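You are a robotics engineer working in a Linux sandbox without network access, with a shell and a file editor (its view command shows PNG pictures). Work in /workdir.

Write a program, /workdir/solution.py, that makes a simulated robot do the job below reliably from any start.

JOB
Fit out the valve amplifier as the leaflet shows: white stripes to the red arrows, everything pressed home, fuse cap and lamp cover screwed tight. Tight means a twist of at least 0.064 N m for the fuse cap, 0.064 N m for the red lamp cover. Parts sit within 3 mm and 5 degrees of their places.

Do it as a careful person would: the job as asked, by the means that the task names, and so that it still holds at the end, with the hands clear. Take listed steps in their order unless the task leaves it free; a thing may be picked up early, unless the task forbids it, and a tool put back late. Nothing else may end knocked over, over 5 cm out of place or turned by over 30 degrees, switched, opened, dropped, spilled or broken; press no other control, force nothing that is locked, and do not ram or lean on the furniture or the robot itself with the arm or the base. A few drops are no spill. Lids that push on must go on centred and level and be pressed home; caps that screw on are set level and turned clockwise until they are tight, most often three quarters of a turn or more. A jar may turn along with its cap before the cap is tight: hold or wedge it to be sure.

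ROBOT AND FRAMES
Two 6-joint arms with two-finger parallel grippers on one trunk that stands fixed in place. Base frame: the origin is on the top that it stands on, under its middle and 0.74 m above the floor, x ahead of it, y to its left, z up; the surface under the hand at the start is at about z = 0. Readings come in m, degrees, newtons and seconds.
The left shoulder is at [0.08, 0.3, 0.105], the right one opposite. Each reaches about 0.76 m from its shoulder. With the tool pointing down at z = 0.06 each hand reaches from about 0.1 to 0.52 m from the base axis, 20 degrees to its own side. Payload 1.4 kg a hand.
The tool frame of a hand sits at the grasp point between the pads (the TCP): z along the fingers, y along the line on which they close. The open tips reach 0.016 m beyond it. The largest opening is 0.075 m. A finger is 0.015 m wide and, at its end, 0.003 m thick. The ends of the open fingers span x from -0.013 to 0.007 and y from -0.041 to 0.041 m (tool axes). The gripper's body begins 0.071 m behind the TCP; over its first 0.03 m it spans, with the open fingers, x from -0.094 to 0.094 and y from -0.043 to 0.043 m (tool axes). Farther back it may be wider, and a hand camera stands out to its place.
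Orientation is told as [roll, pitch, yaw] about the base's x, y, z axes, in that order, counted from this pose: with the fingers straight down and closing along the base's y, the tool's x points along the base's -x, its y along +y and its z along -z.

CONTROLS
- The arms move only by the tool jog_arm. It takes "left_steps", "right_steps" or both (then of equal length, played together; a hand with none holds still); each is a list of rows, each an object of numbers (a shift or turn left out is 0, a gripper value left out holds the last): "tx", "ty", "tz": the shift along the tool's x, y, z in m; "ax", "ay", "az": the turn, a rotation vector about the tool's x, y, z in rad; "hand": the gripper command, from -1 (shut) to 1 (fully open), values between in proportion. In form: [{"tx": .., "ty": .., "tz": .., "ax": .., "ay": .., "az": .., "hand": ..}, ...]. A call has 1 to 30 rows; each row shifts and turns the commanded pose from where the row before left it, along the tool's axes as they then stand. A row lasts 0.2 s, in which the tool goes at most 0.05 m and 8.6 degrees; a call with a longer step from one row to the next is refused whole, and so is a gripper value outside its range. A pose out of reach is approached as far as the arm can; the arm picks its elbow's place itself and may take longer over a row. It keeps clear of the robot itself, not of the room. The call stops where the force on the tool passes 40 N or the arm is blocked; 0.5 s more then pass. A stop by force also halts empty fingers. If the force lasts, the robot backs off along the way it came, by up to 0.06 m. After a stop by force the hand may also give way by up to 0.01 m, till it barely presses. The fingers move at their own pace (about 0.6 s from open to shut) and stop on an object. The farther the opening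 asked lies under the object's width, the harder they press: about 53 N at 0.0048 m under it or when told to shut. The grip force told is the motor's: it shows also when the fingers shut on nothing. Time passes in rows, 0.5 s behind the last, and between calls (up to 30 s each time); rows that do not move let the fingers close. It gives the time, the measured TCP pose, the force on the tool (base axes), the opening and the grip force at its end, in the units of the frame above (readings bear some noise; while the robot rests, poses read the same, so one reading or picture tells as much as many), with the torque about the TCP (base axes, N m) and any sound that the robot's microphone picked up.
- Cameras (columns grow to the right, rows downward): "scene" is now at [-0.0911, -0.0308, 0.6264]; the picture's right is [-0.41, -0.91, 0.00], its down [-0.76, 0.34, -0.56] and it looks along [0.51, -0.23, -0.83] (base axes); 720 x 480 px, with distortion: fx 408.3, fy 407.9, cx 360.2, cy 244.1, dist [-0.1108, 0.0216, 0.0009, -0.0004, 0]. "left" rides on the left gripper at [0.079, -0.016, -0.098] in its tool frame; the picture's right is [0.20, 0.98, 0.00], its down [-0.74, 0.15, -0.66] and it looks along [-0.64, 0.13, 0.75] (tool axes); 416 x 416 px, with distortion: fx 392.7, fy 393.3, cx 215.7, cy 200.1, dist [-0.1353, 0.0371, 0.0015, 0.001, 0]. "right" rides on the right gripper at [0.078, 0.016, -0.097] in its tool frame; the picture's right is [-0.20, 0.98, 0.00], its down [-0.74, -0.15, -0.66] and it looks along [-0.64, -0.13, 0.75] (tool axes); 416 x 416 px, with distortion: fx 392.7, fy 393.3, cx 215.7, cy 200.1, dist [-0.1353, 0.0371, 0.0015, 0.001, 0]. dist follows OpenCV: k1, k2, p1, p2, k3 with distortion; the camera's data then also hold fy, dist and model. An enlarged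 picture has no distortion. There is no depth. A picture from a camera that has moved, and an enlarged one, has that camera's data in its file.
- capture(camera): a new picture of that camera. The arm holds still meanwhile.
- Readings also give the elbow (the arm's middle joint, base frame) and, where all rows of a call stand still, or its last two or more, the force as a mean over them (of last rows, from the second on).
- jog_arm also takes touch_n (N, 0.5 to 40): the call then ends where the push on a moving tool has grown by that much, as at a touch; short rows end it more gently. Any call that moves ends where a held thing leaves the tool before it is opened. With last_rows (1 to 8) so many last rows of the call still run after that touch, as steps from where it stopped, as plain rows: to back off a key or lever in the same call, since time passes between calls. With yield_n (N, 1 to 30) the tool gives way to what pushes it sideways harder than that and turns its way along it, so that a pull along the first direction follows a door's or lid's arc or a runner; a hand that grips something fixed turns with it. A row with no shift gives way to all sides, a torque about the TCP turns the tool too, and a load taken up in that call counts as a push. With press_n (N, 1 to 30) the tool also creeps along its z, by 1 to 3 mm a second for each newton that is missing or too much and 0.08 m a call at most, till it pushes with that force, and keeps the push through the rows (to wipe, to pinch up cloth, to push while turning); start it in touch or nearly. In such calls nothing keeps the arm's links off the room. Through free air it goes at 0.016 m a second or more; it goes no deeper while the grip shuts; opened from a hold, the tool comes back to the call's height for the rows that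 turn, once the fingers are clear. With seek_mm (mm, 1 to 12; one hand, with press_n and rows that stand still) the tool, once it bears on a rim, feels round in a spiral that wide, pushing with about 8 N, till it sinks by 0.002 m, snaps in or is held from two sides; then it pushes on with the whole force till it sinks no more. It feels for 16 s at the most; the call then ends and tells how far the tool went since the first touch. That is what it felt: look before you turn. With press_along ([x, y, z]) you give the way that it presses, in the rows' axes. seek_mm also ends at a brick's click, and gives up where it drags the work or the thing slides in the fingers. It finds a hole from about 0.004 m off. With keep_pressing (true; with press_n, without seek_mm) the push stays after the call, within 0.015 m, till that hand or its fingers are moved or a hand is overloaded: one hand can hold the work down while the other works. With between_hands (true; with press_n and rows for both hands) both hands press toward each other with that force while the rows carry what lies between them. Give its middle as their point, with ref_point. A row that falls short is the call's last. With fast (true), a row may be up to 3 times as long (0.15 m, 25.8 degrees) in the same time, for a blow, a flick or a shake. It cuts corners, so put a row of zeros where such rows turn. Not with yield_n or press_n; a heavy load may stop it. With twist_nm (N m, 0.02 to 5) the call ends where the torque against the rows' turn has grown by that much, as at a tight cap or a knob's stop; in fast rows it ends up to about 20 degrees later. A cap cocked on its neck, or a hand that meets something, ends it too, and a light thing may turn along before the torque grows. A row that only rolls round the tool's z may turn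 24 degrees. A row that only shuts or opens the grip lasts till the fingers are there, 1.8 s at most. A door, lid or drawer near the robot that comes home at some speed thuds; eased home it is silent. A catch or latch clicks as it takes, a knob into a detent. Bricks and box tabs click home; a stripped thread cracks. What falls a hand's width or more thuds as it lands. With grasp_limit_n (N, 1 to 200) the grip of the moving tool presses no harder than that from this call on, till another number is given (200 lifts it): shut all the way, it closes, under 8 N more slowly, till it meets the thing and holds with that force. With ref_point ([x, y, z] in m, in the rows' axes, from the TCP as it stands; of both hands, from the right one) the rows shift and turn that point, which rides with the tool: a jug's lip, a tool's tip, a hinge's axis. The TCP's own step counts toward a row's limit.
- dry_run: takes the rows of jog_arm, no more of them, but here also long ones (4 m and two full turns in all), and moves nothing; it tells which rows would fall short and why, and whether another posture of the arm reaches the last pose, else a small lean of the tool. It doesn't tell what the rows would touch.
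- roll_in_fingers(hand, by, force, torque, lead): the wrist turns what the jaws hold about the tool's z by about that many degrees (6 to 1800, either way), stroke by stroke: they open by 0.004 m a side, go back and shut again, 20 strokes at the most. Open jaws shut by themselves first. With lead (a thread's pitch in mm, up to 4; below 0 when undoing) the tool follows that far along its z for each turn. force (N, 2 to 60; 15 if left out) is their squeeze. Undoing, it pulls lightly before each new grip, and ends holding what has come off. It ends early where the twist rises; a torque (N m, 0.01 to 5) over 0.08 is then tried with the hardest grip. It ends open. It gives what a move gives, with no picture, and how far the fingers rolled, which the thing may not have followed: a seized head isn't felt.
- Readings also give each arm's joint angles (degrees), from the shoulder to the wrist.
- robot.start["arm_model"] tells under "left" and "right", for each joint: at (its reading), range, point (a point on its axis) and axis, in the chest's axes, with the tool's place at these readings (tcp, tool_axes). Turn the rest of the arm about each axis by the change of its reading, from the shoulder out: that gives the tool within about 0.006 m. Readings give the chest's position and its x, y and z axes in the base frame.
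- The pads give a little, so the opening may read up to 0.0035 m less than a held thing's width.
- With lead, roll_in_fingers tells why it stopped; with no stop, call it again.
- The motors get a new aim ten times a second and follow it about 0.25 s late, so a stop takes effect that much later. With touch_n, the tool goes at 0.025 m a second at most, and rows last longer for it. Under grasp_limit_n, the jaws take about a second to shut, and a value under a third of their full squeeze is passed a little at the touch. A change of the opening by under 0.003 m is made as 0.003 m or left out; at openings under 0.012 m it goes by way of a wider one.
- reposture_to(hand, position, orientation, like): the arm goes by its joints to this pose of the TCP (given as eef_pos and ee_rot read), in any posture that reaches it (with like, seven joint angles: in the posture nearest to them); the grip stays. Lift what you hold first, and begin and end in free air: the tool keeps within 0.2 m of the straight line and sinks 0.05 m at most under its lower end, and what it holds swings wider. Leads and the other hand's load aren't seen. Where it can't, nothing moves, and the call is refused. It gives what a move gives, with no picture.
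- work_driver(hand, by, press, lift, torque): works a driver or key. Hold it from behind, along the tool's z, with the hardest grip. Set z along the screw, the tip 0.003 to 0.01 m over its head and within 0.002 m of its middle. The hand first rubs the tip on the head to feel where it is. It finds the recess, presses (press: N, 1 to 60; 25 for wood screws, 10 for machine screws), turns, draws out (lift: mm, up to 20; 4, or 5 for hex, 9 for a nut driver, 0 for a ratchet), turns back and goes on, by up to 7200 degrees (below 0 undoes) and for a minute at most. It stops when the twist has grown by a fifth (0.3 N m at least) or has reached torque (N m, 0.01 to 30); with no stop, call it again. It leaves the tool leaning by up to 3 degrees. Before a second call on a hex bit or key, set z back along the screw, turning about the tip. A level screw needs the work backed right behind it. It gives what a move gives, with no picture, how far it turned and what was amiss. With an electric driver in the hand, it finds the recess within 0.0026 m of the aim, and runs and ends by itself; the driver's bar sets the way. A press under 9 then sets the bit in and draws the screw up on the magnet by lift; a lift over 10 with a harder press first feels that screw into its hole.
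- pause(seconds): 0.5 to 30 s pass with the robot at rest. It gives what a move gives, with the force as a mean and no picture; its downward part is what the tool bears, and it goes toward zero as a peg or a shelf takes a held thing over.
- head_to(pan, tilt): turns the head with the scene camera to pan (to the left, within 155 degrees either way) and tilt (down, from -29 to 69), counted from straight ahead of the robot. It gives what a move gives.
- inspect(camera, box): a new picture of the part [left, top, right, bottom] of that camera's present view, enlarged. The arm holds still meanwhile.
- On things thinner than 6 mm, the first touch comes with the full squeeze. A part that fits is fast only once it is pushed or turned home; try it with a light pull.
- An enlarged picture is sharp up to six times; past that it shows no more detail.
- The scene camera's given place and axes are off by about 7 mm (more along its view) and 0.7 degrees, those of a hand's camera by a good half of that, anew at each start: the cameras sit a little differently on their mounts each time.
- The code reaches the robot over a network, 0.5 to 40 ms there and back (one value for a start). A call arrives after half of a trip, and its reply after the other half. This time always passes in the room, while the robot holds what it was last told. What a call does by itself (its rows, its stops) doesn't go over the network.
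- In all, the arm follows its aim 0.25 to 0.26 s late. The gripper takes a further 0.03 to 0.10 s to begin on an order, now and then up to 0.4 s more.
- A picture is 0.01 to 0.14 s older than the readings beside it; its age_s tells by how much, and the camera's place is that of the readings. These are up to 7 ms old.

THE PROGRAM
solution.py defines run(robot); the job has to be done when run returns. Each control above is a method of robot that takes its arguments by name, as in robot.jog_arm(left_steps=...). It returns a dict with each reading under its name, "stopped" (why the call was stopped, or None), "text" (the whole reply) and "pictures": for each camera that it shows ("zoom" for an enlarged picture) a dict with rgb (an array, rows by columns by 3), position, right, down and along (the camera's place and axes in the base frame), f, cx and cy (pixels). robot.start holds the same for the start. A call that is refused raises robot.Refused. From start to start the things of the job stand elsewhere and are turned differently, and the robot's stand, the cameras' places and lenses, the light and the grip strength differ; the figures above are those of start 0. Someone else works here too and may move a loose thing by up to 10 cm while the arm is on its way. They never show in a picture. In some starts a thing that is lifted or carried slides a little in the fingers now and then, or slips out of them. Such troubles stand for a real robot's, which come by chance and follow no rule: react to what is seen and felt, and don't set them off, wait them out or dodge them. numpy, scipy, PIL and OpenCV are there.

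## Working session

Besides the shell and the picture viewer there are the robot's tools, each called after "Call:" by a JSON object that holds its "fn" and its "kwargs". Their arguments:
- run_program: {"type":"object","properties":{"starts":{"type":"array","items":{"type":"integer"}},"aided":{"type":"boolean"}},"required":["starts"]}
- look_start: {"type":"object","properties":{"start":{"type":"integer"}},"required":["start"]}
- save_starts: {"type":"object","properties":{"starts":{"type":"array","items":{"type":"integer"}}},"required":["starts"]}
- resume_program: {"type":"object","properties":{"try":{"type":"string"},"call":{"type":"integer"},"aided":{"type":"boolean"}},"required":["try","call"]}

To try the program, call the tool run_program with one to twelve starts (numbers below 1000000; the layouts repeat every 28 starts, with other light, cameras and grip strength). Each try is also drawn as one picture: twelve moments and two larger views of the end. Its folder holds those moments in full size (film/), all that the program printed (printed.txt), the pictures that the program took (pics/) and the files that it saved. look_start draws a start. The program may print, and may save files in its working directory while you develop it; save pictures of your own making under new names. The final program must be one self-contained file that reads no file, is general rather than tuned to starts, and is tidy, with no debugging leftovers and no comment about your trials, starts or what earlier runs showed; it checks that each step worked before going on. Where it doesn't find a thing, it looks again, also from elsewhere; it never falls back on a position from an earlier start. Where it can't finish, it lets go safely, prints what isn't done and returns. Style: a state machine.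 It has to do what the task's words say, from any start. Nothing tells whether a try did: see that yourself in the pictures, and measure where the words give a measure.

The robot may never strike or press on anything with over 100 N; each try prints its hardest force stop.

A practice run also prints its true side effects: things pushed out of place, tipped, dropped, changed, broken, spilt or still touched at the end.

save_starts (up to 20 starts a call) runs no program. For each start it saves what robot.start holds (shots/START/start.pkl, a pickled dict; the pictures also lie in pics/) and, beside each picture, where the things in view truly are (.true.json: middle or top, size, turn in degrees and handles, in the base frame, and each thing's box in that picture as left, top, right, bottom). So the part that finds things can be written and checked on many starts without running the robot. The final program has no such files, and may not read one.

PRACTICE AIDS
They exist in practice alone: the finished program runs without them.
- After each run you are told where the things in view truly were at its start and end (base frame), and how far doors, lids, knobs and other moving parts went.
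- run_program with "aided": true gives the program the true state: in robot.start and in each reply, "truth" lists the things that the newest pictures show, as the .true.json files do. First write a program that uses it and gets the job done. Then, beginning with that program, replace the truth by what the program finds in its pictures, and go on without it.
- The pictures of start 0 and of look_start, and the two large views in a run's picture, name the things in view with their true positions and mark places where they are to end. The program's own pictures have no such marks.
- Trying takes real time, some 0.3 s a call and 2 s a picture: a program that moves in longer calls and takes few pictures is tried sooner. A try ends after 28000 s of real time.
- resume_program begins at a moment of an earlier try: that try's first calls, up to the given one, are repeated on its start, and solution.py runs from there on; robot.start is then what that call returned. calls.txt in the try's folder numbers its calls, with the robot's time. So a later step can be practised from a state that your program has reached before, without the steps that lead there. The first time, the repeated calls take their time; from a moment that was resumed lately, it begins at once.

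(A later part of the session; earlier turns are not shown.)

```bash
cd /workdir; cp -r src bak/src_$(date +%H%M); wc -l src/*; cat build.sh; ls dev; cat dev/w_sub.py dev/w_all.py; ls runs | tail -20
```

```text
   198 src/10_geometry.py
   347 src/20_calibration.py
   239 src/30_rig.py
   249 src/40_space.py
   348 src/50_parts.py
   402 src/60_vision.py
   207 src/65_edges.py
   361 src/70_plan.py
   338 src/80_eyes.py
   306 src/85_hands.py
   299 src/90_job.py
  3294 total
#!/bin/bash
# build.sh            -> pure solution.py ;  build.sh dev/xxx.py -> dev wrapper as solution.py
cd /workdir; cat src/*.py > dev/sol.py
if [ -n "$1" ]; then cp $1 solution.py; else cp dev/sol.py solution.py; fi
__pycache__
data.py
e1.py
e2.py
e3.py
e4.py
e5.py
e6.py
exp.py
kin0.py
layouts.pkl
rec.py
sol.py
symb.py
symb2.py
w_all.py
w_data.py
w_dry.py
w_slant.py
w_sub.py
why.py
wrap.py
import sys; sys.path.insert(0,'/workdir/dev')
from wrap import *
def probe(robot):
    rig=Rig(robot); rng=np.random.default_rng(0); B=Bench(flat_pose(.345,-.1,0)); arms=Arms(rig,B); B.obstacles=lambda w=(): trunk_solids(); arms.park_both(); out=[]; own=sol.own_arm_gaps
    for side,st,n in (('right',[0,10,110,60,90,0],170),('left',[75,25,80,65,90,0],60)):
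        sol.own_arm_gaps=own; arms.travel(side,np.array(st)*DEG); here=rig.commanded[side]
        sol.own_arm_gaps=lambda s,j:np.ones(len(np.reshape(j,(-1,6))))
        for P in ((.14,-.32,.008),(.11,-.38,0),(.13,-.29,.008),(.13,-.35,.008),(.15,-.28,.008)):
            part=Part(KNOB,pose(place=P)); ts=TightSpot(rig.calibration,trunk_solids()+[box(pose(),(0,-.6,-.1),(.5,0,P[2]))],part,side,PARK)
            v=rng.uniform(ts.low,ts.high,(40000,7)); room=np.concatenate([ts.rate(x)[1] for x in np.split(v,10)]); v=v[room>.001]
            if not len(v): continue
            T=ts.holds(v)[0]; q=joints_for(side,T); g=own(side,q); o=np.argsort(-g-rng.normal(size=len(g))*.01)[:n]
            for k in o:
                qs=np.linspace(joints_for(side,here),q[k],5)[1:]; ps=tool_pose(side,qs); steps=step_between(np.concatenate([here[None],ps[:-1]]),ps)
                try: r=robot.dry_run(**{side+'_steps':[dict(zip(ROW_KEYS,map(float,s))) for s in steps]})['text']
                except robot.Refused as e: r='REFUSED '+str(e)
                out.append((side,qs,P,r,v[k]))
    pickle.dump(out,open('hard.pkl','wb'))
def run(robot):
    sol.MOST_SETBACKS=12; n=int(os.getcwd().split('start')[-1]); LIMIT[0]=520
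    if n==1: return probe(robot)
    go(harness(robot,steps={2:(2,3),9:(4,5),4:(6,7),21:(8,)}[n]))
import sys; sys.path.insert(0,'/workdir/dev')
from wrap import *
def run(robot):
    sol.MOST_SETBACKS=16; LIMIT[0]=1500
    go(harness(robot))
021_start2
021_start24
021_start8
022_start3
022_start4
022_start5
022_start9
023_start0
023_start1
023_start2
023_start3
024_start1
024_start2
024_start21
024_start4
024_start9
025_start0
025_start1
025_start18
025_start9
```

```bash
cd /workdir; cat src/85_hands.py
```

```text
# ----------------------------------------------------------------------------
# Taking parts, putting them down and fitting them
# ----------------------------------------------------------------------------

SCREWING_SQUEEZE, TIGHT_TWIST, MOST_TURNS = 20.0, 0.085, 6
LIGHT_PUSH, PUSHES_IN_HAND, PUSHES_ON_TOP = 2.0, (9, 18, 23), (18, 25, 30, 34)
TRIES_ASIDE = (0.0, 0.0, 0.6, -0.6, 0.0)


class Hands:
    """The work of the hand that holds a part."""

    def __init__(self, rig, bench, arms, eyes):
        self.rig, self.bench, self.arms, self.eyes = rig, bench, arms, eyes
        self.opening, self.width = FULL_OPENING, 0.0

    def settle_at(self, tool, speed=0.06, tolerance=0.0015):
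        """Glides to a pose and makes up for what the arm stays short of it."""
        rig, side = self.rig, self.arms.side
        lead = rig.lead_toward(side, tool)
        rig.glide(side, tool, speed, lead)
        if np.linalg.norm(rig.tool(side)[:3, 3] - tool[:3, 3]) > tolerance:
            rig.glide(side, tool, speed, np.clip(lead + joints_for(side, tool) - rig.joints(side), -3 * JOINT_LAG, 3 * JOINT_LAG))

    def come_to(self, pick):
        """Brings the open hand from just short of a hold into it."""
        rig, side = self.rig, pick.side
        self.opening = pick.opening
        if abs(rig.aim[side] - pick.opening) > 0.002:
            rig.set_fingers(side, pick.opening)
        rig.glide(side, shifted(pick.tool, 0.7 * pick.way))
        self.settle_at(pick.tool)

    def take(self, part, pick):
        rig, arms, side = self.rig, self.arms, pick.side
        self.come_to(pick)
        rig.set_fingers(side, 0.0)
        grip, height = pinched(part.kind, inverse(rig.tool(side)) @ part.frame)
        self.width = rig.width(side)
        if not 2 * part.kind.radius_at(height + np.array([-0.006, 0.006])).min() - 0.0037 < self.width < pick.opening - 0.003:
            raise Trouble(f"the fingers did not close on the {part.kind.name}")
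        arms.held, arms.grip, part.handled = part, grip, True

    def holds(self):
        return self.arms.held is not None and self.rig.width(self.arms.side) > 0.6 * self.width

    def make_sure_of_hold(self):
        if not self.holds():
            raise Trouble(f"the {self.arms.held.kind.name} has slipped out of the fingers")

    def foot(self):
        return apply(self.rig.tool(self.arms.side), self.arms.grip[:3, 3])

    def push(self, force):
        return self.rig.push(self.arms.side, self.arms.grip[:3, 3], force)

    def lift(self, straight):
        """Draws the part straight up by so much, or else takes the best way into the clear; it is let go if it is stuck."""
        rig, side, part, start = self.rig, self.arms.side, self.arms.held, self.foot()[2]
        tool = rig.tool(side)
        way = straight * UP if straight else way_off(rig.calibration, self.arms.router(side, self.width), tool, HOVER)[0]
        rig.glide(side, shifted(tool, way), 0.06)
        if self.foot()[2] < start + straight - 0.012 and self.push(-PUSHES_IN_HAND[-1]) < start + 0.006:
            self.let_go()
            raise Trouble(f"the {part.kind.name} is stuck")
        self.arms.follow()
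        self.make_sure_of_hold()
        part.seat = None

    def let_go(self):
        rig, arms, part = self.rig, self.arms, self.arms.held
        rig.ease(arms.side)
        rig.set_fingers(arms.side, self.opening)
        arms.held = None
        self.back_off(part)

    def back_off(self, part):
        rig, side = self.rig, self.arms.side
        tool = rig.tool(side)
        way, _ = way_from(rig.calibration, self.bench, part, side, self.opening, tool)
        rig.glide(side, shifted(tool, way))

    def put_back(self, pick):
        """Returns what the hand holds to where it was taken."""
        if np.linalg.norm(self.rig.tool(pick.side)[:3, 3] - pick.tool[:3, 3]) > 0.05:
            self.arms.travel(pick.side, joints_for(pick.side, shifted(pick.tool, pick.way)))
        self.settle_at(pick.tool, 0.04, 0.004)
        self.arms.follow()
        self.let_go()

    def lookouts(self, place, frame):
        """Tool poses from which to aim at a place: right over it, or first drawn back if the part would hide it."""
        arms, calibration = self.arms, self.rig.calibration
        over = shifted(frame, place.lift * UP) @ inverse(arms.grip)
        if isinstance(place, (Hole, Seat)) and over[2, 0] > 0.45:
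            tools = shifted(over, np.array([[0.0], [0.02]]) * UP - (0.026 + arms.held.kind.radius) * unit(over[:3, 0] * (1, 1, 0)))
            yield from tools[room_for(calibration, arms.router(arms.side, self.width), tools) > 0.005][:1]
        yield over

    def aim(self, place, frame, level=None):
        """Looks at the held part and its place; returns the pose in which it is to end there."""
        bench, part, foot = self.bench, self.arms.held, frame[:3, 3]
        self.make_sure_of_hold()
        if isinstance(place, Rest):
            sight = self.eyes.look_in_hand(level=level)
            if isinstance(place, Hole):
                self.eyes.find_rack(sight, 0.002 if level is None else 0.004)
                self.arms.follow()
                foot = bench.hole_near(foot)
        else:
            post = np.array([*foot[:2], DECK_Z])
            sight = self.eyes.look_in_hand(post + 0.01 * np.vstack([circle(4), 2.5 * UP]), level)
            if place.holder:
                foot = foot + self.eyes.find_holder(sight, place.holder, post) - post
        keyed = isinstance(place, Seat) and part.kind.stripe
        return along_axis(frame[:3, 2], foot, (frame if keyed else part.frame)[:3, 0])

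    def line_up(self, place, frame):
        """Moves the part until it shows right over its place; returns the pose in which it is to end."""
        rig, arms = self.rig, self.arms
        for _ in range(3):
            frame = self.aim(place, frame)
            column = shifted(frame @ inverse(arms.grip), np.linspace(place.lift, 0, 4)[:, None] * UP)
            step = step_between(rig.tool(arms.side), column[0])
            room = room_for(rig.calibration, empty_hand(arms.side, self.width, self.bench.obstacles([arms.held])), column)
            if room.min() < 0 or np.linalg.norm(step[3:]) > 30 * DEG:
                raise Trouble(f"the {arms.held.kind.name} sits too differently in the fingers")
            if np.linalg.norm(step[:3]) < 0.005 and np.linalg.norm(step[3:]) < 5 * DEG:
                break
            rig.glide(arms.side, column[0], lead=rig.lead_toward(arms.side, column[0]))
        return frame

    def tool_at(self, frame, height):
        """The tool's pose with the part over its own, and its foot so high."""
        return shifted(frame, (height - frame[2, 3]) * UP) @ inverse(self.arms.grip)

    def lower_in(self, place, frame):
        """Lowers the part straight toward its pose, stirring it where it is held up; returns whether it has got past the ledge.

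        What goes over something is stirred at least once, as its ledge is too low to be told by the height alone.
        """
        rig, arms, level = self.rig, self.arms, frame[2, 3]
        descent = Descent(rig, arms.side, arms.grip[:3, 3], self.tool_at(frame, place.rim + 0.004))
        descent.hover_at(descent.target, place.play / 2)
        height, past = descent.feel_down(place.rim, level), place.ledge - min((place.ledge - level) / 2, 0.005)
        settled, in_vain = place.rim == place.ledge, 0
        while not (settled and height < past) and in_vain < 2 and not rig.latches():
            lower = self.stir(frame, height, 0.001 + 3 * place.play)
            settled, in_vain, height = lower < place.ledge, (in_vain + 1) * (lower > height - 0.003), lower
            if not in_vain and height > past:
                descent.target = self.tool_at(frame, height)
                height = descent.feel_down(height, level)
        return height < past or rig.latches() != 0

    def stir(self, frame, height, radius):
        """Draws the foot to and fro through its place in ever new directions, under a light push; returns how high it then is."""
        side, foot, middle = self.arms.side, self.arms.grip[:3, 3], self.tool_at(frame, height)
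        ways = np.repeat(circle(16)[7 * np.arange(9) % 16], 3, axis=0) * np.resize([0.4, 1, 1], 27)[:, None]
        self.rig.jog(side, [bent(side, joints_for(side, shifted(middle, radius * way)), foot, LIGHT_PUSH * (0.7 * way - 2 * UP))
                            for way in [*ways, 0 * UP]])
        return self.push(4 * LIGHT_PUSH)

    def slanted(self, place, frame, way, tilt, along, height):
        """The tool's pose with the part leaning by a share of the slant, and its foot so far along a way and so high."""
        turn = Rotation.from_rotvec(tilt * np.copysign(place.slant, place.slide) * np.cross(UP, way)).as_matrix()
        return pose(turn @ frame[:3, :3], np.append(frame[:2, 3], height) + along * way) @ inverse(self.arms.grip)

    def slides(self, place, frame):
        """The ways along which the arm has room to slide the part in; best are those in the arm's own plane."""
        arms, reach = self.arms, abs(place.slide)
        across = link_frames(arms.side, joints_for(arms.side, self.tool_at(frame, place.rim)))[0][:3, 1]
        router = empty_hand(arms.side, self.width, self.bench.obstacles([arms.held]))
        for line in (np.cross(UP, across), across) if reach else ():
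            ways = [way for way in (line, -line) if room_for(self.rig.calibration, router, np.array(
                [self.slanted(place, frame, way, 1, along, place.rim + up) for along, up in ((-reach, 0.015), (reach / 2, -0.003))])).min() > 0.002]
            if ways:
                return ways
        return []

    def slide_in(self, place, frame, way):
        """Draws the leaning part over the rim until its edge catches in the hole, and rights it; returns whether it is in."""
        rig, side, foot, reach = self.rig, self.arms.side, self.arms.grip[:3, 3], abs(place.slide)

        def posture(tilt, along, height, force=0 * UP):
            return bent(side, joints_for(side, self.slanted(place, frame, way, tilt, along * reach, height)), foot, force)

        top = place.rim + 0.003 + 1.5 * reach * np.sin(place.slant)
        rig.jog(side, [posture(0, 0, top + 0.003), posture(0.5, -0.5, top + 0.005)])
        descent = Descent(rig, side, foot, self.slanted(place, frame, way, 1, -reach, top))
        descent.hover_at(descent.target, reach / 3)
        rig.jog(side, descent.lead + [posture(1, -1, (top + place.rim) / 2), posture(1, -1, place.rim - 0.001),
                                      posture(1, -1, place.rim - 0.001, -LIGHT_PUSH / 2 * UP)])
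        touch = min(self.foot()[2], place.rim + 0.002) - 0.001
        drawing = [posture(1, 1.4 * share - 1, touch, LIGHT_PUSH * (share * way - UP)) for share in (0.25, 0.5, 0.75, 1)]
        righting = [posture(tilt, 0.4, touch - 0.002 * (1 - tilt), LIGHT_PUSH * (way - UP)) for tilt in (0.8, 0.6, 0.4, 0.2, 0, 0)]
        rig.jog(side, descent.lead * (1, 0, 0, 0, 1, 1) + (drawing + righting))
        height = self.push(2 * LIGHT_PUSH)
        if height > max(touch - 0.0028, place.rim - 0.005):
            return False
        rig.glide(side, shifted(rig.tool(side), min(frame[2, 3] - height - 0.001, -0.002) * UP), 0.025)
        return self.foot()[2] < max(touch - 0.0055, frame[2, 3] + 0.003)

    def feed_in(self, place, frame):
        """Gets the part into its place in light touches, with a new look after each miss; returns its pose there."""
        self.rig.heard = ""
        for attempt, aside in enumerate(TRIES_ASIDE):
            ways = self.slides(place, frame)
            if ways:
                way = ways[attempt % len(ways)]
                is_down = self.slide_in(place, shifted(frame, aside * place.slide * np.cross(UP, ways[0])), way)
            else:
                is_down = self.lower_in(place, frame)
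            if is_down and (isinstance(place, Hole) or np.linalg.norm((self.foot() - frame[:3, 3])[:2]) < 0.007):
                return frame
            sunk = place.rim - self.foot()[2]
            if sunk > 0.004:
                self.lift(sunk + 0.012)
            frame = self.aim(place, frame, None if sunk > 0.004 else place.rim)
        raise Trouble(f"the {self.arms.held.kind.name} does not go in")

    def put_down(self, rest, frame):
        arms, part = self.arms, self.arms.held
        if isinstance(rest, Hole):
            frame = self.feed_in(rest, self.line_up(rest, frame))
        else:
            try:
                frame = self.line_up(rest, frame)
            except Mistaken:
                part.handled = part.oriented = False
            self.settle_at(shifted(frame, -0.0015 * UP) @ inverse(arms.grip), 0.04, 0.004)
        self.make_sure_of_hold()
        arms.follow()
        part.move_to(frame[:3, 3], frame[:3, 2])
        part.examined = part.handled and frame[2, 2] > 0.99
        self.let_go()

    def press_home(self, seat):
        """Pushes the part till it snaps in, as hard as fingers and wrist allow; or lightly to its level, if it does not snap."""
        rig, arms = self.rig, self.arms
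        if seat.snaps:
            for force in np.unique(np.minimum(PUSHES_IN_HAND, rig.most_push(arms.side, arms.grip[:3, 3]))):
                if not rig.latches():
                    self.push(force)
            if rig.latches() < 0:
                raise Trouble(f"the {seat.kind.name} has loosened what is under it")
        elif not any(self.foot()[2] < seat.level + 0.002 or self.push(force) < seat.level + 0.003 for force in (5, 10)):
            raise Trouble(f"the {seat.kind.name} does not go home")

    def insert(self, seat, frame):
        part = self.arms.held
        frame = self.line_up(seat, frame)
        if part.kind.stripe and not part.stripe_seen:
            raise Trouble(f"the stripe of the {part.kind.name} does not show")
        frame = self.feed_in(seat, frame)
        part.seat = seat
        self.press_home(seat)
        part.frame = frame
        self.let_go()
        part.frame = shifted(frame, -seat.drop * UP)

    def press_on_top(self, part, pick):
        """Pushes a part that is in its seat with the fingertips, ever harder, till it snaps."""
        rig, side, tips = self.rig, pick.side, TIP_Z * UP
        rig.heard, self.opening, above = "", pick.opening, shifted(pick.tool, 0.006 * UP)
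        rig.glide(side, shifted(above, 0.007 * UP))
        descent = Descent(rig, side, tips, above)
        descent.hover_at(above, 0.001)
        descent.sink(0.009)
        is_there = rig.push(side, tips, 9) > part.point(part.kind.length)[2] - 0.007
        for force in PUSHES_ON_TOP:
            if is_there and rig.latches() < 1:
                rig.push(side, tips, force)
        rig.ease(side)
        rig.glide(side, shifted(rig.tool(side), 0.008 * UP))
        self.back_off(part)
        if not is_there:
            raise Mistaken(f"no {part.kind.name} is under the fingertips")

    def screw_tight(self, part, pick, arc):
        """Turns a cap clockwise in strokes along an arc of tool poses, until it holds a twist in two strokes running.

        The twist is what the torque drops by when the fingers open; the rest is the joints' friction.
        """
        rig, side = self.rig, pick.side
        ahead, back = joints_for(side, shifted(arc, -0.003 * UP)), joints_for(side, arc)
        self.come_to(pick)
        turned, frictions, twists = 0.0, [], [0.0]
        while turned < MOST_TURNS * 2 * np.pi:
            rig.set_fingers(side, 0.0, SCREWING_SQUEEZE)
            if rig.width(side) < 0.0145:
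                raise Mistaken(f"no {part.kind.name} is between the fingers")
            for rows in np.array_split(np.arange(len(arc))[::-2][::-1], 1 + len(arc) // 12):
                rig.jog(side, ahead[rows], fast=True)
                torque = rig.twist(side)
                if frictions and torque - np.median(frictions) > TIGHT_TWIST:
                    break
            rig.set_fingers(side, pick.opening)
            frictions.append(rig.twist(side))
            twists.append(torque - np.median(frictions))
            turned += rows[-1] * ARC_STEP
            if min(twists[-2:]) > TIGHT_TWIST:
                return self.back_off(part)
            rig.jog(side, np.concatenate([back[rows[-1]::-3], back[[0, 0]]]), fast=True)
        raise Trouble(f"the {part.kind.name} does not get tight")
```

```bash
cd /workdir; cat src/90_job.py; cat dev/wrap.py
```

```text
# ----------------------------------------------------------------------------
# The job
# ----------------------------------------------------------------------------

MOST_SETBACKS, MOST_SETBACKS_OF_SEAT, MOST_LEGS = 60, 12, 110
MOST_STRIPE_ERROR = 4 * DEG


class State(enum.Enum):
    """Each state is worked by the job's method of that name, which returns the next state."""

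    PREPARE = "prepare"
    SURVEY = "survey"
    SEARCH = "search"
    CHOOSE = "choose"
    APPROACH = "approach"
    GRASP = "grasp"
    CARRY = "carry"
    SET_DOWN = "set_down"
    INSERT = "insert"
    CONFIRM = "confirm"
    PRESS = "press"
    SCREW = "screw"
    RECOVER = "recover"
    FINISH = "finish"
    DONE = "done"


class Job:
    def __init__(self, robot):
        self.rig, self.seats = Rig(robot), leaflet_seats()
        self.bench = self.arms = self.eyes = self.hands = None
        self.seat = self.part = self.plan = self.pick = self.place = self.frame = self.goal = None
        self.may_seat = self.calibrated = False
        self.failed_in = self.trouble = None
        self.setbacks = self.legs = self.rack_tries = self.seat_tries = 0

    def run(self):
        state = State.PREPARE
        while state is not State.DONE:
            try:
                state = getattr(self, state.value)()
            except Trouble as trouble:
                print(f"{state.value}: {trouble}")
                self.setbacks += 1
                if state is not State.RECOVER:
                    self.failed_in, self.trouble = state, trouble
                state = State.RECOVER if self.setbacks < MOST_SETBACKS else State.FINISH

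    def future_solids(self, seats):
        return [solid for seat in seats if not seat.done for solid in Part(seat.kind, seat.frame(self.bench.chassis)).solids()]

    def plan_for(self, part, seat):
        return Plan(self.rig.calibration, self.bench, part, [seat], self.future_solids(self.seats))

    # Getting to know the bench

    def prepare(self):
        rig = self.rig
        place = find_chassis(rig.lenses["scene"])
        for y in (0.0, -0.3, 0.3):
            place = place or find_chassis(rig.turn_head(np.array([0.35, y, 0.0])))
        if place is None:
            print("The chassis is nowhere to be seen.")
            return State.FINISH
        rig.calibration.place_chassis(*place)
        self.bench = Bench(rig.calibration.chassis)
        self.arms = Arms(rig, self.bench)
        self.eyes = Eyes(rig, self.bench, self.arms)
        self.hands = Hands(rig, self.bench, self.arms, self.eyes)
        self.arms.park_both()
        self.eyes.calibrate()
        self.calibrated = True
        return State.SURVEY

    def survey(self):
        self.arms.park_both()
        self.eyes.survey()
        return State.SEARCH

    def search(self):
        wanted = any(self.bench.missing(seat.kind) for seat in self.seats if not seat.done)
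        return State.SEARCH if wanted and self.eyes.search() else State.CHOOSE

    # Choosing what to do next

    def choose(self):
        open_seats = [seat for seat in self.seats if not seat.done]
        due = [seat for seat in open_seats if seat.step == open_seats[0].step and seat.setbacks < MOST_SETBACKS_OF_SEAT]
        if not due or self.legs > MOST_LEGS:
            return State.FINISH
        self.seat = min(due, key=lambda seat: (self.bench.part_in(seat) is None, seat.setbacks // 2))
        self.part = self.bench.part_in(self.seat)
        if self.part and self.part.fitted:
            return State.PRESS if self.seat.snaps else State.SCREW
        for part in self.bench.loose():
            if part.sure and not part.safe and self.gets_shut_in(part) and self.move_aside(part):
                return State.APPROACH
        parts = [self.part] if self.part else [part for part in self.bench.loose(self.seat.kind) if not part.seat]
        if not parts:
            self.seat.setbacks += 3
            return State.SURVEY
        choices = []
        for part in parts:
            plan = self.plan_for(part, self.seat)
            pick = plan.pick(True, self.rig)
            if pick and pick.cost < HOPELESS:
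                choices.append((pick.cost + part.setbacks + 5 * (not part.sure), plan, pick))
        if choices:
            _, self.plan, self.pick = min(choices, key=lambda choice: choice[0])
            self.part, self.may_seat = self.plan.part, True
            return State.APPROACH
        self.seat.setbacks += 1
        near = [(min(np.linalg.norm(other.middle - part.middle) for part in parts), other) for other in self.bench.loose()]
        for distance, other in sorted(near, key=lambda entry: entry[0]):
            if 0 < distance < 0.12 and self.move_aside(other):
                return State.APPROACH
        return State.CHOOSE

    def gets_shut_in(self, part):
        """Whether the parts that are fitted before this one would leave no good hold on it; it is asked only once."""
        own = [seat for seat in self.seats if seat.kind is part.kind and not seat.done]
        part.safe = True
        if not own:
            return False
        before = self.future_solids([seat for seat in self.seats if seat.step <= own[0].step and own != [seat]])
        if gaps(before, part.middle[None] + 0.05 * UP, 0.09, floor=False) > 0.05:
            return False
        ways = Reaches(self.rig.calibration, self.bench.obstacles([part]) + before, part, [rest_of(part)[0]], grasps_of(part.kind), 0.3)
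        return ways.cost.min(initial=np.inf) > 1.1

    def move_aside(self, part):
        """Plans to bring a part to a good rest before its turn; returns whether that can be done."""
        self.plan = self.plan_for(part, min((seat for seat in self.seats if seat.kind is part.kind), key=lambda seat: seat.done))
        self.part, self.may_seat = part, False
        self.pick = self.plan.pick(False, self.rig)
        return self.pick is not None and self.pick.cost < HOPELESS

    # One leg of a part's way

    def approach(self):
        """Looks at the part from just short of the hold, until the best hold is the one that the hand is at."""
        rig, arms, part = self.rig, self.arms, self.part
        self.legs += 1
        for _ in range(6):
            self.goal = self.pick.side, joints_for(self.pick.side, self.pick.tool)
            hovers = part.examined and (part.oriented or part.kind is not SHIELD)
            if not hovers:
                self.eyes.examine(part)
                part.setbacks += part.kind is SHIELD and not part.oriented
            else:
                hover = shifted(self.pick.tool, self.pick.way)
                arms.travel(self.pick.side, joints_for(self.pick.side, hover), self.pick.opening)
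                self.eyes.check(part)
            self.pick = self.plan.pick(self.may_seat, rig)
            if self.pick is None:
                raise Trouble(f"there is no hold on the {part.kind.name}")
            step = step_between(rig.tool(arms.side), shifted(self.pick.tool, self.pick.way))
            if hovers and self.pick.side == arms.side and np.linalg.norm(step[:3]) < 0.02 and np.linalg.norm(step[3:]) < 20 * DEG:
                return State.GRASP
        raise Trouble(f"no hold on the {part.kind.name} stays good")

    def grasp(self):
        self.hands.take(self.part, self.pick)
        self.hands.lift(self.part.depth)
        self.eyes.look_in_hand()
        self.rack_tries, self.seat_tries = 2, (2 if self.part.kind.stripe else 3) * self.may_seat
        return State.CARRY

    def carry(self):
        arms = self.arms
        puts = self.plan.puts(arms.side, self.pick.opening, arms.grip, self.seat_tries > 0, self.rack_tries > 0)
        for self.place, self.frame in itertools.islice(puts, 12):
            self.goal = arms.side, joints_for(arms.side, self.frame @ inverse(arms.grip))
            for tool in self.hands.lookouts(self.place, self.frame):
                if arms.can_reach(joints_for(arms.side, tool)):
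                    if isinstance(self.place, Hole):
                        self.eyes.look_at_rack(self.goal[1])
                        self.hands.make_sure_of_hold()
                    arms.travel(arms.side, joints_for(arms.side, tool))
                    return State.SET_DOWN if isinstance(self.place, Rest) else State.INSERT
        self.hands.put_back(self.pick)
        raise Trouble(f"there is no place for the {self.part.kind.name} as it was held")

    def set_down(self):
        self.hands.put_down(self.place, self.frame)
        return State.CHOOSE

    def insert(self):
        self.hands.insert(self.seat, self.frame)
        return State.CONFIRM

    # Making a part fast in its seat

    def confirm(self):
        """Sees whether the part sits as it should. One that is still to be pressed or screwed will be felt for."""
        part, seat, latched = self.part, self.seat, self.rig.latches() > 0
        self.goal, seen = None, self.eyes.find_seated(part)
        if seen is None and part.kind in (FUSE, BULB):
            self.eyes.view(part)
            seen = self.eyes.find_seated(part)
            if seen is None:
                raise Mistaken(f"the {part.kind.name} does not show in its seat")
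        if seen and seen.stripe_seen and not seat.redone:
            if abs(heading((inverse(seat.frame(self.bench.chassis)) @ seen.frame)[:3, 0])) > MOST_STRIPE_ERROR:
                part.frame, part.fitted, seat.redone = along_axis(UP, part.frame[:3, 3], seen.frame[:3, 0]), False, True
                raise Trouble(f"the stripe of the {part.kind.name} is off the arrow")
        part.fitted, seat.done = True, latched if seat.snaps else part.kind in (FUSE, BULB)
        return State.CHOOSE

    def hover_at(self, pick):
        """Brings the hand to just short of a hold on the seated part; returns how far that shows from where it was expected."""
        part = self.part
        if pick is None:
            raise Trouble(f"there is no room to make the {part.kind.name} fast")
        part.shunned.append((pick.side, joints_for(pick.side, pick.tool)))
        self.arms.travel(pick.side, joints_for(pick.side, shifted(pick.tool, pick.way)), pick.opening)
        seen = self.eyes.find_seated(part)
        shift = (seen.middle - part.middle) * (1, 1, 0) if seen else 0 * UP
        pick.tool = shifted(pick.tool, shift)
        return shift

    def press(self):
        pick = pressing_hold(self.rig.calibration, self.bench, self.part)
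        self.hover_at(pick)
        self.hands.press_on_top(self.part, pick)
        if self.rig.latches() < 1:
            self.part.fitted = False
            raise Trouble(f"the {self.part.kind.name} does not snap home")
        return State.CONFIRM

    def screw(self):
        pick, arc = turning_hold(self.rig.calibration, self.bench, self.part)
        shift = self.hover_at(pick)
        self.hands.screw_tight(self.part, pick, shifted(arc, shift))
        self.seat.done = True
        return State.CHOOSE

    # When something has not worked

    def recover(self):
        rig, arms, hands, part = self.rig, self.arms, self.hands, self.part
        if not self.calibrated:
            return State.PREPARE if self.setbacks < 3 else State.FINISH
        if self.failed_in in (State.SURVEY, State.SEARCH, State.CHOOSE):
            return State.CHOOSE
        if self.goal:
            part.shunned.append(self.goal)
        part.setbacks += 1
        self.seat.setbacks += self.may_seat or part.seat is self.seat
        self.goal, mistaken = None, isinstance(self.trouble, Mistaken)
        if hands.holds() and self.failed_in is State.GRASP:
            part.handled, part.oriented = part.handled and not mistaken, part.oriented and not mistaken
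            hands.put_back(self.pick)
        elif hands.holds():
            return self.carry_on()
        elif self.failed_in not in (State.APPROACH, State.CONFIRM):
            if arms.held or part.fitted and mistaken:
                self.eyes.give_up(part)
            arms.held = None
            rig.set_fingers(arms.side, max(hands.opening, rig.width(arms.side)))
            hands.back_off(part)
        elif self.failed_in is State.CONFIRM and mistaken:
            self.eyes.give_up(part)
        part.examined = part.seat is not None
        return State.SEARCH

    def carry_on(self):
        """Takes the held part off the place where it has failed, to try there anew or somewhere else."""
        failed_in, self.failed_in = self.failed_in, State.CARRY
        if failed_in in (State.SET_DOWN, State.INSERT):
            self.rack_tries -= failed_in is State.SET_DOWN
            self.seat_tries -= failed_in is State.INSERT
            self.hands.lift(max(self.frame[2, 3] + self.place.lift - self.hands.foot()[2], 0.002))
            if failed_in is State.INSERT and self.part.kind is SHIELD and self.rig.latches() < 0:
                self.rig.heard, self.seat_tries = "", 0
                next(seat for seat in self.seats if seat.place == self.seat.place).done = False
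        return State.CARRY

    def finish(self):
        try:
            if self.hands and self.hands.holds():
                self.seat_tries = self.rack_tries = 0
                self.carry()
                self.set_down()
            if self.arms:
                self.arms.park_both()
        except Trouble as trouble:
            print(f"finish: {trouble}")
        for seat in self.seats:
            if not seat.done:
                print(f"Not done: step {seat.step}, a {seat.kind.name}.")
        return State.DONE


def run(robot):
    Job(robot).run()
"""Dev harness: logs states, saves annotated pictures and a record of looks."""
import sys,time,pickle,warnings,traceback,os; sys.path.insert(0,'/workdir/dev'); warnings.simplefilter('ignore')
import sol
from sol import *
np.set_printoptions(precision=1,suppress=True,linewidth=220)
_f=open('log.txt','w'); _t=time.time(); J=[None]; TR=[[]]; TC=[None]; N=[0]; LIMIT=[1500]
def L(*a): print('%4.0f'%(J[0].rig.reply['clock'] if J[0] else 0),*a,file=_f,flush=True)
def extra(r): return ' | '.join(l for l in r['text'].split('\n') if not l.startswith(('left_','right_','chest','head','clock','left joints','right joints','truth')))
def around(obj,name,after=None,before=None):
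    f=getattr(obj,name)
    def g(*a,**k):
        s=before(*a,**k) if before else None
        r=f(*a,**k)
        if after: after(r,s,*a,**k)
        return r
    setattr(obj,name,g)
def ch(p): return apply(inverse(J[0].bench.chassis),p)*1000
def truth_of(part):
    if TC[0] is None or J[0].bench is None: return None
    G=J[0].bench.chassis@inverse(TC[0]); T=[(apply(G,t['centre']),t) for t in TR[0] if t['name']==part.kind.name and 'centre' in t]
    if not T: return None
    c,t=min(T,key=lambda e:np.linalg.norm(e[0]-part.middle)); return c,wrap(t.get('yaw',0)*DEG+heading(G[:3,0])),t.get('tilt')
def vs(part):
    t=truth_of(part)
    return '' if t is None else 'err %s tyaw %.0f/%.0f ttilt %s'%((part.middle-t[0])*1000,t[1]/DEG,heading(part.frame[:3,0 if part.stands else 2])/DEG,t[2])
def line(im,p,pts,col,closed=False):
    px=p.project(pts)
    if px.min()>-3000: cv2.polylines(im,[np.round((px*2+.5)*16).astype(np.int32)],closed,col,1,cv2.LINE_AA,4)
def outline(im,p,kind,frame,col):
    for h in (0,kind.length) if not kind.stripe else (.002,.014,.033,kind.length):
        line(im,p,apply(frame,kind.radius_at(h)*circle(24)+h*UP),col,True)
    if kind.stripe: line(im,p,apply(frame,[(.0143,0,.012),(.0143,0,.016)]),(0,0,255))
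def shot(tag,sight,part,**k):
    N[0]+=1; p=sight.picture; im=cv2.resize(p.rgb[...,::-1].copy(),None,fx=2,fy=2,interpolation=cv2.INTER_CUBIC)
    outline(im,p,part.kind,part.frame,(0,255,0)); cv2.putText(im,'%d %s %s'%(N[0],tag,part.kind.name),(5,22),0,.7,(0,255,255),2)
    os.makedirs('m',exist_ok=True); cv2.imwrite('m/%03d.jpg'%N[0],im); rig=J[0].rig; B=J[0].bench
    d=dict(p.__dict__); d['rgb']=cv2.imencode('.png',p.rgb)[1]
    pickle.dump(dict(tag=tag,pic=d,kind=part.kind.name,frame=part.frame,truth=truth_of(part),gains=J[0].eyes.gains[p.camera],joints={s:rig.joints(s) for s in SIDES},width={s:rig.width(s) for s in SIDES},
      chassis=B.chassis,rack=B.rack,tray=B.tray,leaflet=B.leaflet,parts=[(q.kind.name,q.frame,q.quality,q.fitted) for q in B.parts if q is not part],**k),open('m/%03d.pkl'%N[0],'wb'))
    return '#%d'%N[0]
def harness(robot,steps=None,kinds=None):
    job=Job(robot); J[0]=job; rig=job.rig
    if steps:
        for s in job.seats: s.done=s.step not in steps or bool(kinds and s.kind not in kinds)
    FO=lambda side:np.array(rig.reply[side+'_contact_force'])
    def jogged(side,joints,*a,**k): Q['jog']=np.reshape(joints,(-1,6))
    around(rig,'jog',before=jogged)
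    def called(r,s,control,**k):
        if 'truth' in r and control in('capture','inspect'):
            TR[0]=r['truth']
            for t in r['truth']:
                if t['name']=='amplifier chassis': TC[0]=flat_pose(*t['centre'][:2],(t['yaw']+90)*DEG)@pose(place=(-.0045,.002,0))
        if r.get('stopped') or 'heard' in r['text'] or 'out of reach' in r['text']: L('   !',control,extra(r)[:300])
        if 'out of reach' in r['text'] and control=='jog_arm': L('     rows',np.round(Q['jog'][::3]/DEG).astype(int).tolist())
    around(rig,'call',called)
    for st in State:
        if st is State.DONE: continue
        def make(st,f):
            def g():
                t=time.process_time()
                if rig.reply['clock']>LIMIT[0] and st is State.CHOOSE: L('TIME LIMIT'); return State.FINISH
                if rig.reply['clock']>LIMIT[0]+150: raise RuntimeError('time limit')
                try: r=f()
                except Trouble as e: L('TROUBLE in',st.value,':',e); raise
                B=job.bench; x=''
                if st in(State.SURVEY,State.SEARCH): x=str([(k.name,int(B.missing(k))) for k in KINDS if B.missing(k)])+' unseen %d'%len(job.eyes.unseen)
                if st is State.CHOOSE and r is State.APPROACH: x='=== %s at %s stands %d may_seat %d cost %.1f %s'%(job.part.kind.name,ch(job.part.middle),job.part.stands,job.may_seat,job.pick.cost,job.pick.side)
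                if st is State.CARRY: x='-> %s %s'%('SEAT' if isinstance(job.place,Seat) else 'hole' if isinstance(job.place,Hole) else 'stand' if job.frame[2,2]>.8 else 'lay',ch(job.frame[:3,3]))+' toolz %s'%(rig.tool(job.arms.side)[:3,2]*100)
                L(st.value,'cpu %.1f'%(time.process_time()-t),x); return r
            return g
        setattr(job,st.value,make(st,getattr(job,st.value)))
    def refitted(r,s,sight,bench,part,*a):
        if sight.picture.camera!='scene' and part is job.part: L('   check',shot('check',sight,part,prior=s),'q %.2f'%r,'moved',(part.frame[:3,3]-s[:3,3])*1000,'stripe',int(part.stripe_seen),'or',int(part.oriented),vs(part))
    around(sol,'refit',refitted,lambda sight,bench,part,*a:part.frame.copy())
    Q={}
    _fs=sol.find_stripe
    def held(r,s,sight,part,tool):
        Q.update(held=r)
        if r<.5*part.kind.least: L('   MISTAKEN',shot('hand',sight,part,prior=part.frame,level=None),'q %.2f'%r,vs(part))
    around(sol,'fit_held',held); around(sol,'find_stripe',lambda r,s,*a:Q.update(stripe=r))
    around(Eyes,'register',lambda r,s,*a:Q.update(reg=r))
    around(Eyes,'give_up',lambda r,s,e,part:L('   GIVE UP',part.kind.name,ch(part.middle)))
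    around(rig.calibration,'take_in_level',lambda r,s,p,point,level:L('   level %.1f'%((point[2]-level)*1000),'->',(apply(r,point)-point)*1000))
    def looked(r,s,eyes,target=None,level=None):
        part=eyes.arms.held; d=step_between(s,eyes.arms.grip)
        L('   inhand',shot('hand',r,part,prior=rig.tool(eyes.arms.side)@s,level=level),'q %.2f'%Q['held'],'reg',Q['reg'],'stripe',int(Q.get('stripe',0)),'d',d[:3]*1000,d[3:]/DEG,'foot',ch(part.frame[:3,3]),vs(part))
    around(Eyes,'look_in_hand',looked,lambda eyes,*a,**k:eyes.arms.grip.copy())
    around(Eyes,'find_holder',lambda r,s,eyes,sight,kind,place:L('   holder',ch(r),'d',(r-place)*1000))
    around(sol,'rack_holes',lambda r,s,*a:Q.update(holes=len(r[0])))
    def racked(r,s,eyes,sight,doubt):
        B=job.bench; c=sight.picture.camera; d=(sight.picture.frame@inverse(s[1]))
        L('   rack',c,'n',Q['holes'],r,'el %.0f'%(np.arcsin(-sight.picture.frame[2,2])/DEG),'d',(B.rack[:2,3]-s[0][:2,3])*1000,'%.1f'%(heading((inverse(s[0])@B.rack)[:3,0])/DEG),'cam moved',(apply(d,B.rack[:3,3])-B.rack[:3,3])*1000,Rotation.from_matrix(d[:3,:3]).as_rotvec()/DEG)
    around(Eyes,'find_rack',racked,lambda eyes,sight,doubt:(job.bench.rack.copy(),sight.picture.frame.copy()))
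    around(rig,'push',lambda r,s,side,point,force:L('   push',force,'foot',ch(apply(rig.tool(side),point)),'F',FO(side)))
    around(Hands,'take',lambda r,s,h,part,pick:L('   take w %.1f'%(h.width*1000),'miss',step_between(pick.tool,rig.tool(pick.side))[:3]*1000,'F',FO(pick.side),'g',rig.reply[pick.side+'_grasp_force']))
    around(sol,'fit_near',lambda r,s,sight,*a:Q.update(near=r,sight=sight))
    def confirmed(r,s,eyes,part):
        f,m=Q['near']; x=''; p=Part(part.kind,f.copy())
        if part.kind.stripe: x='stripe %d %.1f'%(_fs(Q['sight'],p),wrap(heading(p.frame[:3,0])-heading(job.bench.chassis[:3,0])-np.pi)/DEG)
        t=truth_of(part)
        if t and part.kind.stripe: x+=' TRUEYAW %.1f'%(wrap(t[1]-heading(job.bench.chassis[:3,0]))/DEG)
        L('   CONFIRM',shot('confirm',Q['sight'],p,prior=part.frame),part.kind.name,'q %.2f'%m,'d',(f[:3,3]-part.frame[:3,3])*1000,'tilt %.1f'%(np.arccos(f[2,2])/DEG),vs(part),x)
    around(Eyes,'find_seated',confirmed)
    foot=lambda:ch(apply(rig.tool(job.arms.side),job.arms.grip[:3,3]))
    around(Hands,'slide_in',lambda r,s,h,place,frame,way:L('   slide',way,'->',r,'foot',foot(),'aim',ch(frame[:3,3])))
    around(Hands,'lower_in',lambda r,s,h,place,frame:L('   lower ->',r,'foot',foot(),'aim',ch(frame[:3,3])))
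    around(Hands,'stir',lambda r,s,h,frame,height,radius:L('   stir %.1f from %.1f'%(radius*1000,height*1000)))
    around(Descent,'hover_at',lambda r,s,d,*a:L('   hover miss',d.miss()*1000))
    around(rig,'twist',lambda r,s,side:L('   twist %.2f'%r,'w %.1f'%(rig.width(side)*1000),'z %.1f'%(rig.tool(side)[2,3]*1000),'F',FO(side)))
    around(rig,'would_reach',lambda r,s,side,tool:r or L('   would not reach',side,own_arm_gaps(side,joints_for(side,tool))*1000))
    return job
def go(job):
    try: job.run()
    except Exception: L(traceback.format_exc()); print('CRASH')
    L('END real %.0f cpu %.0f'%(time.time()-_t,time.process_time()))
```

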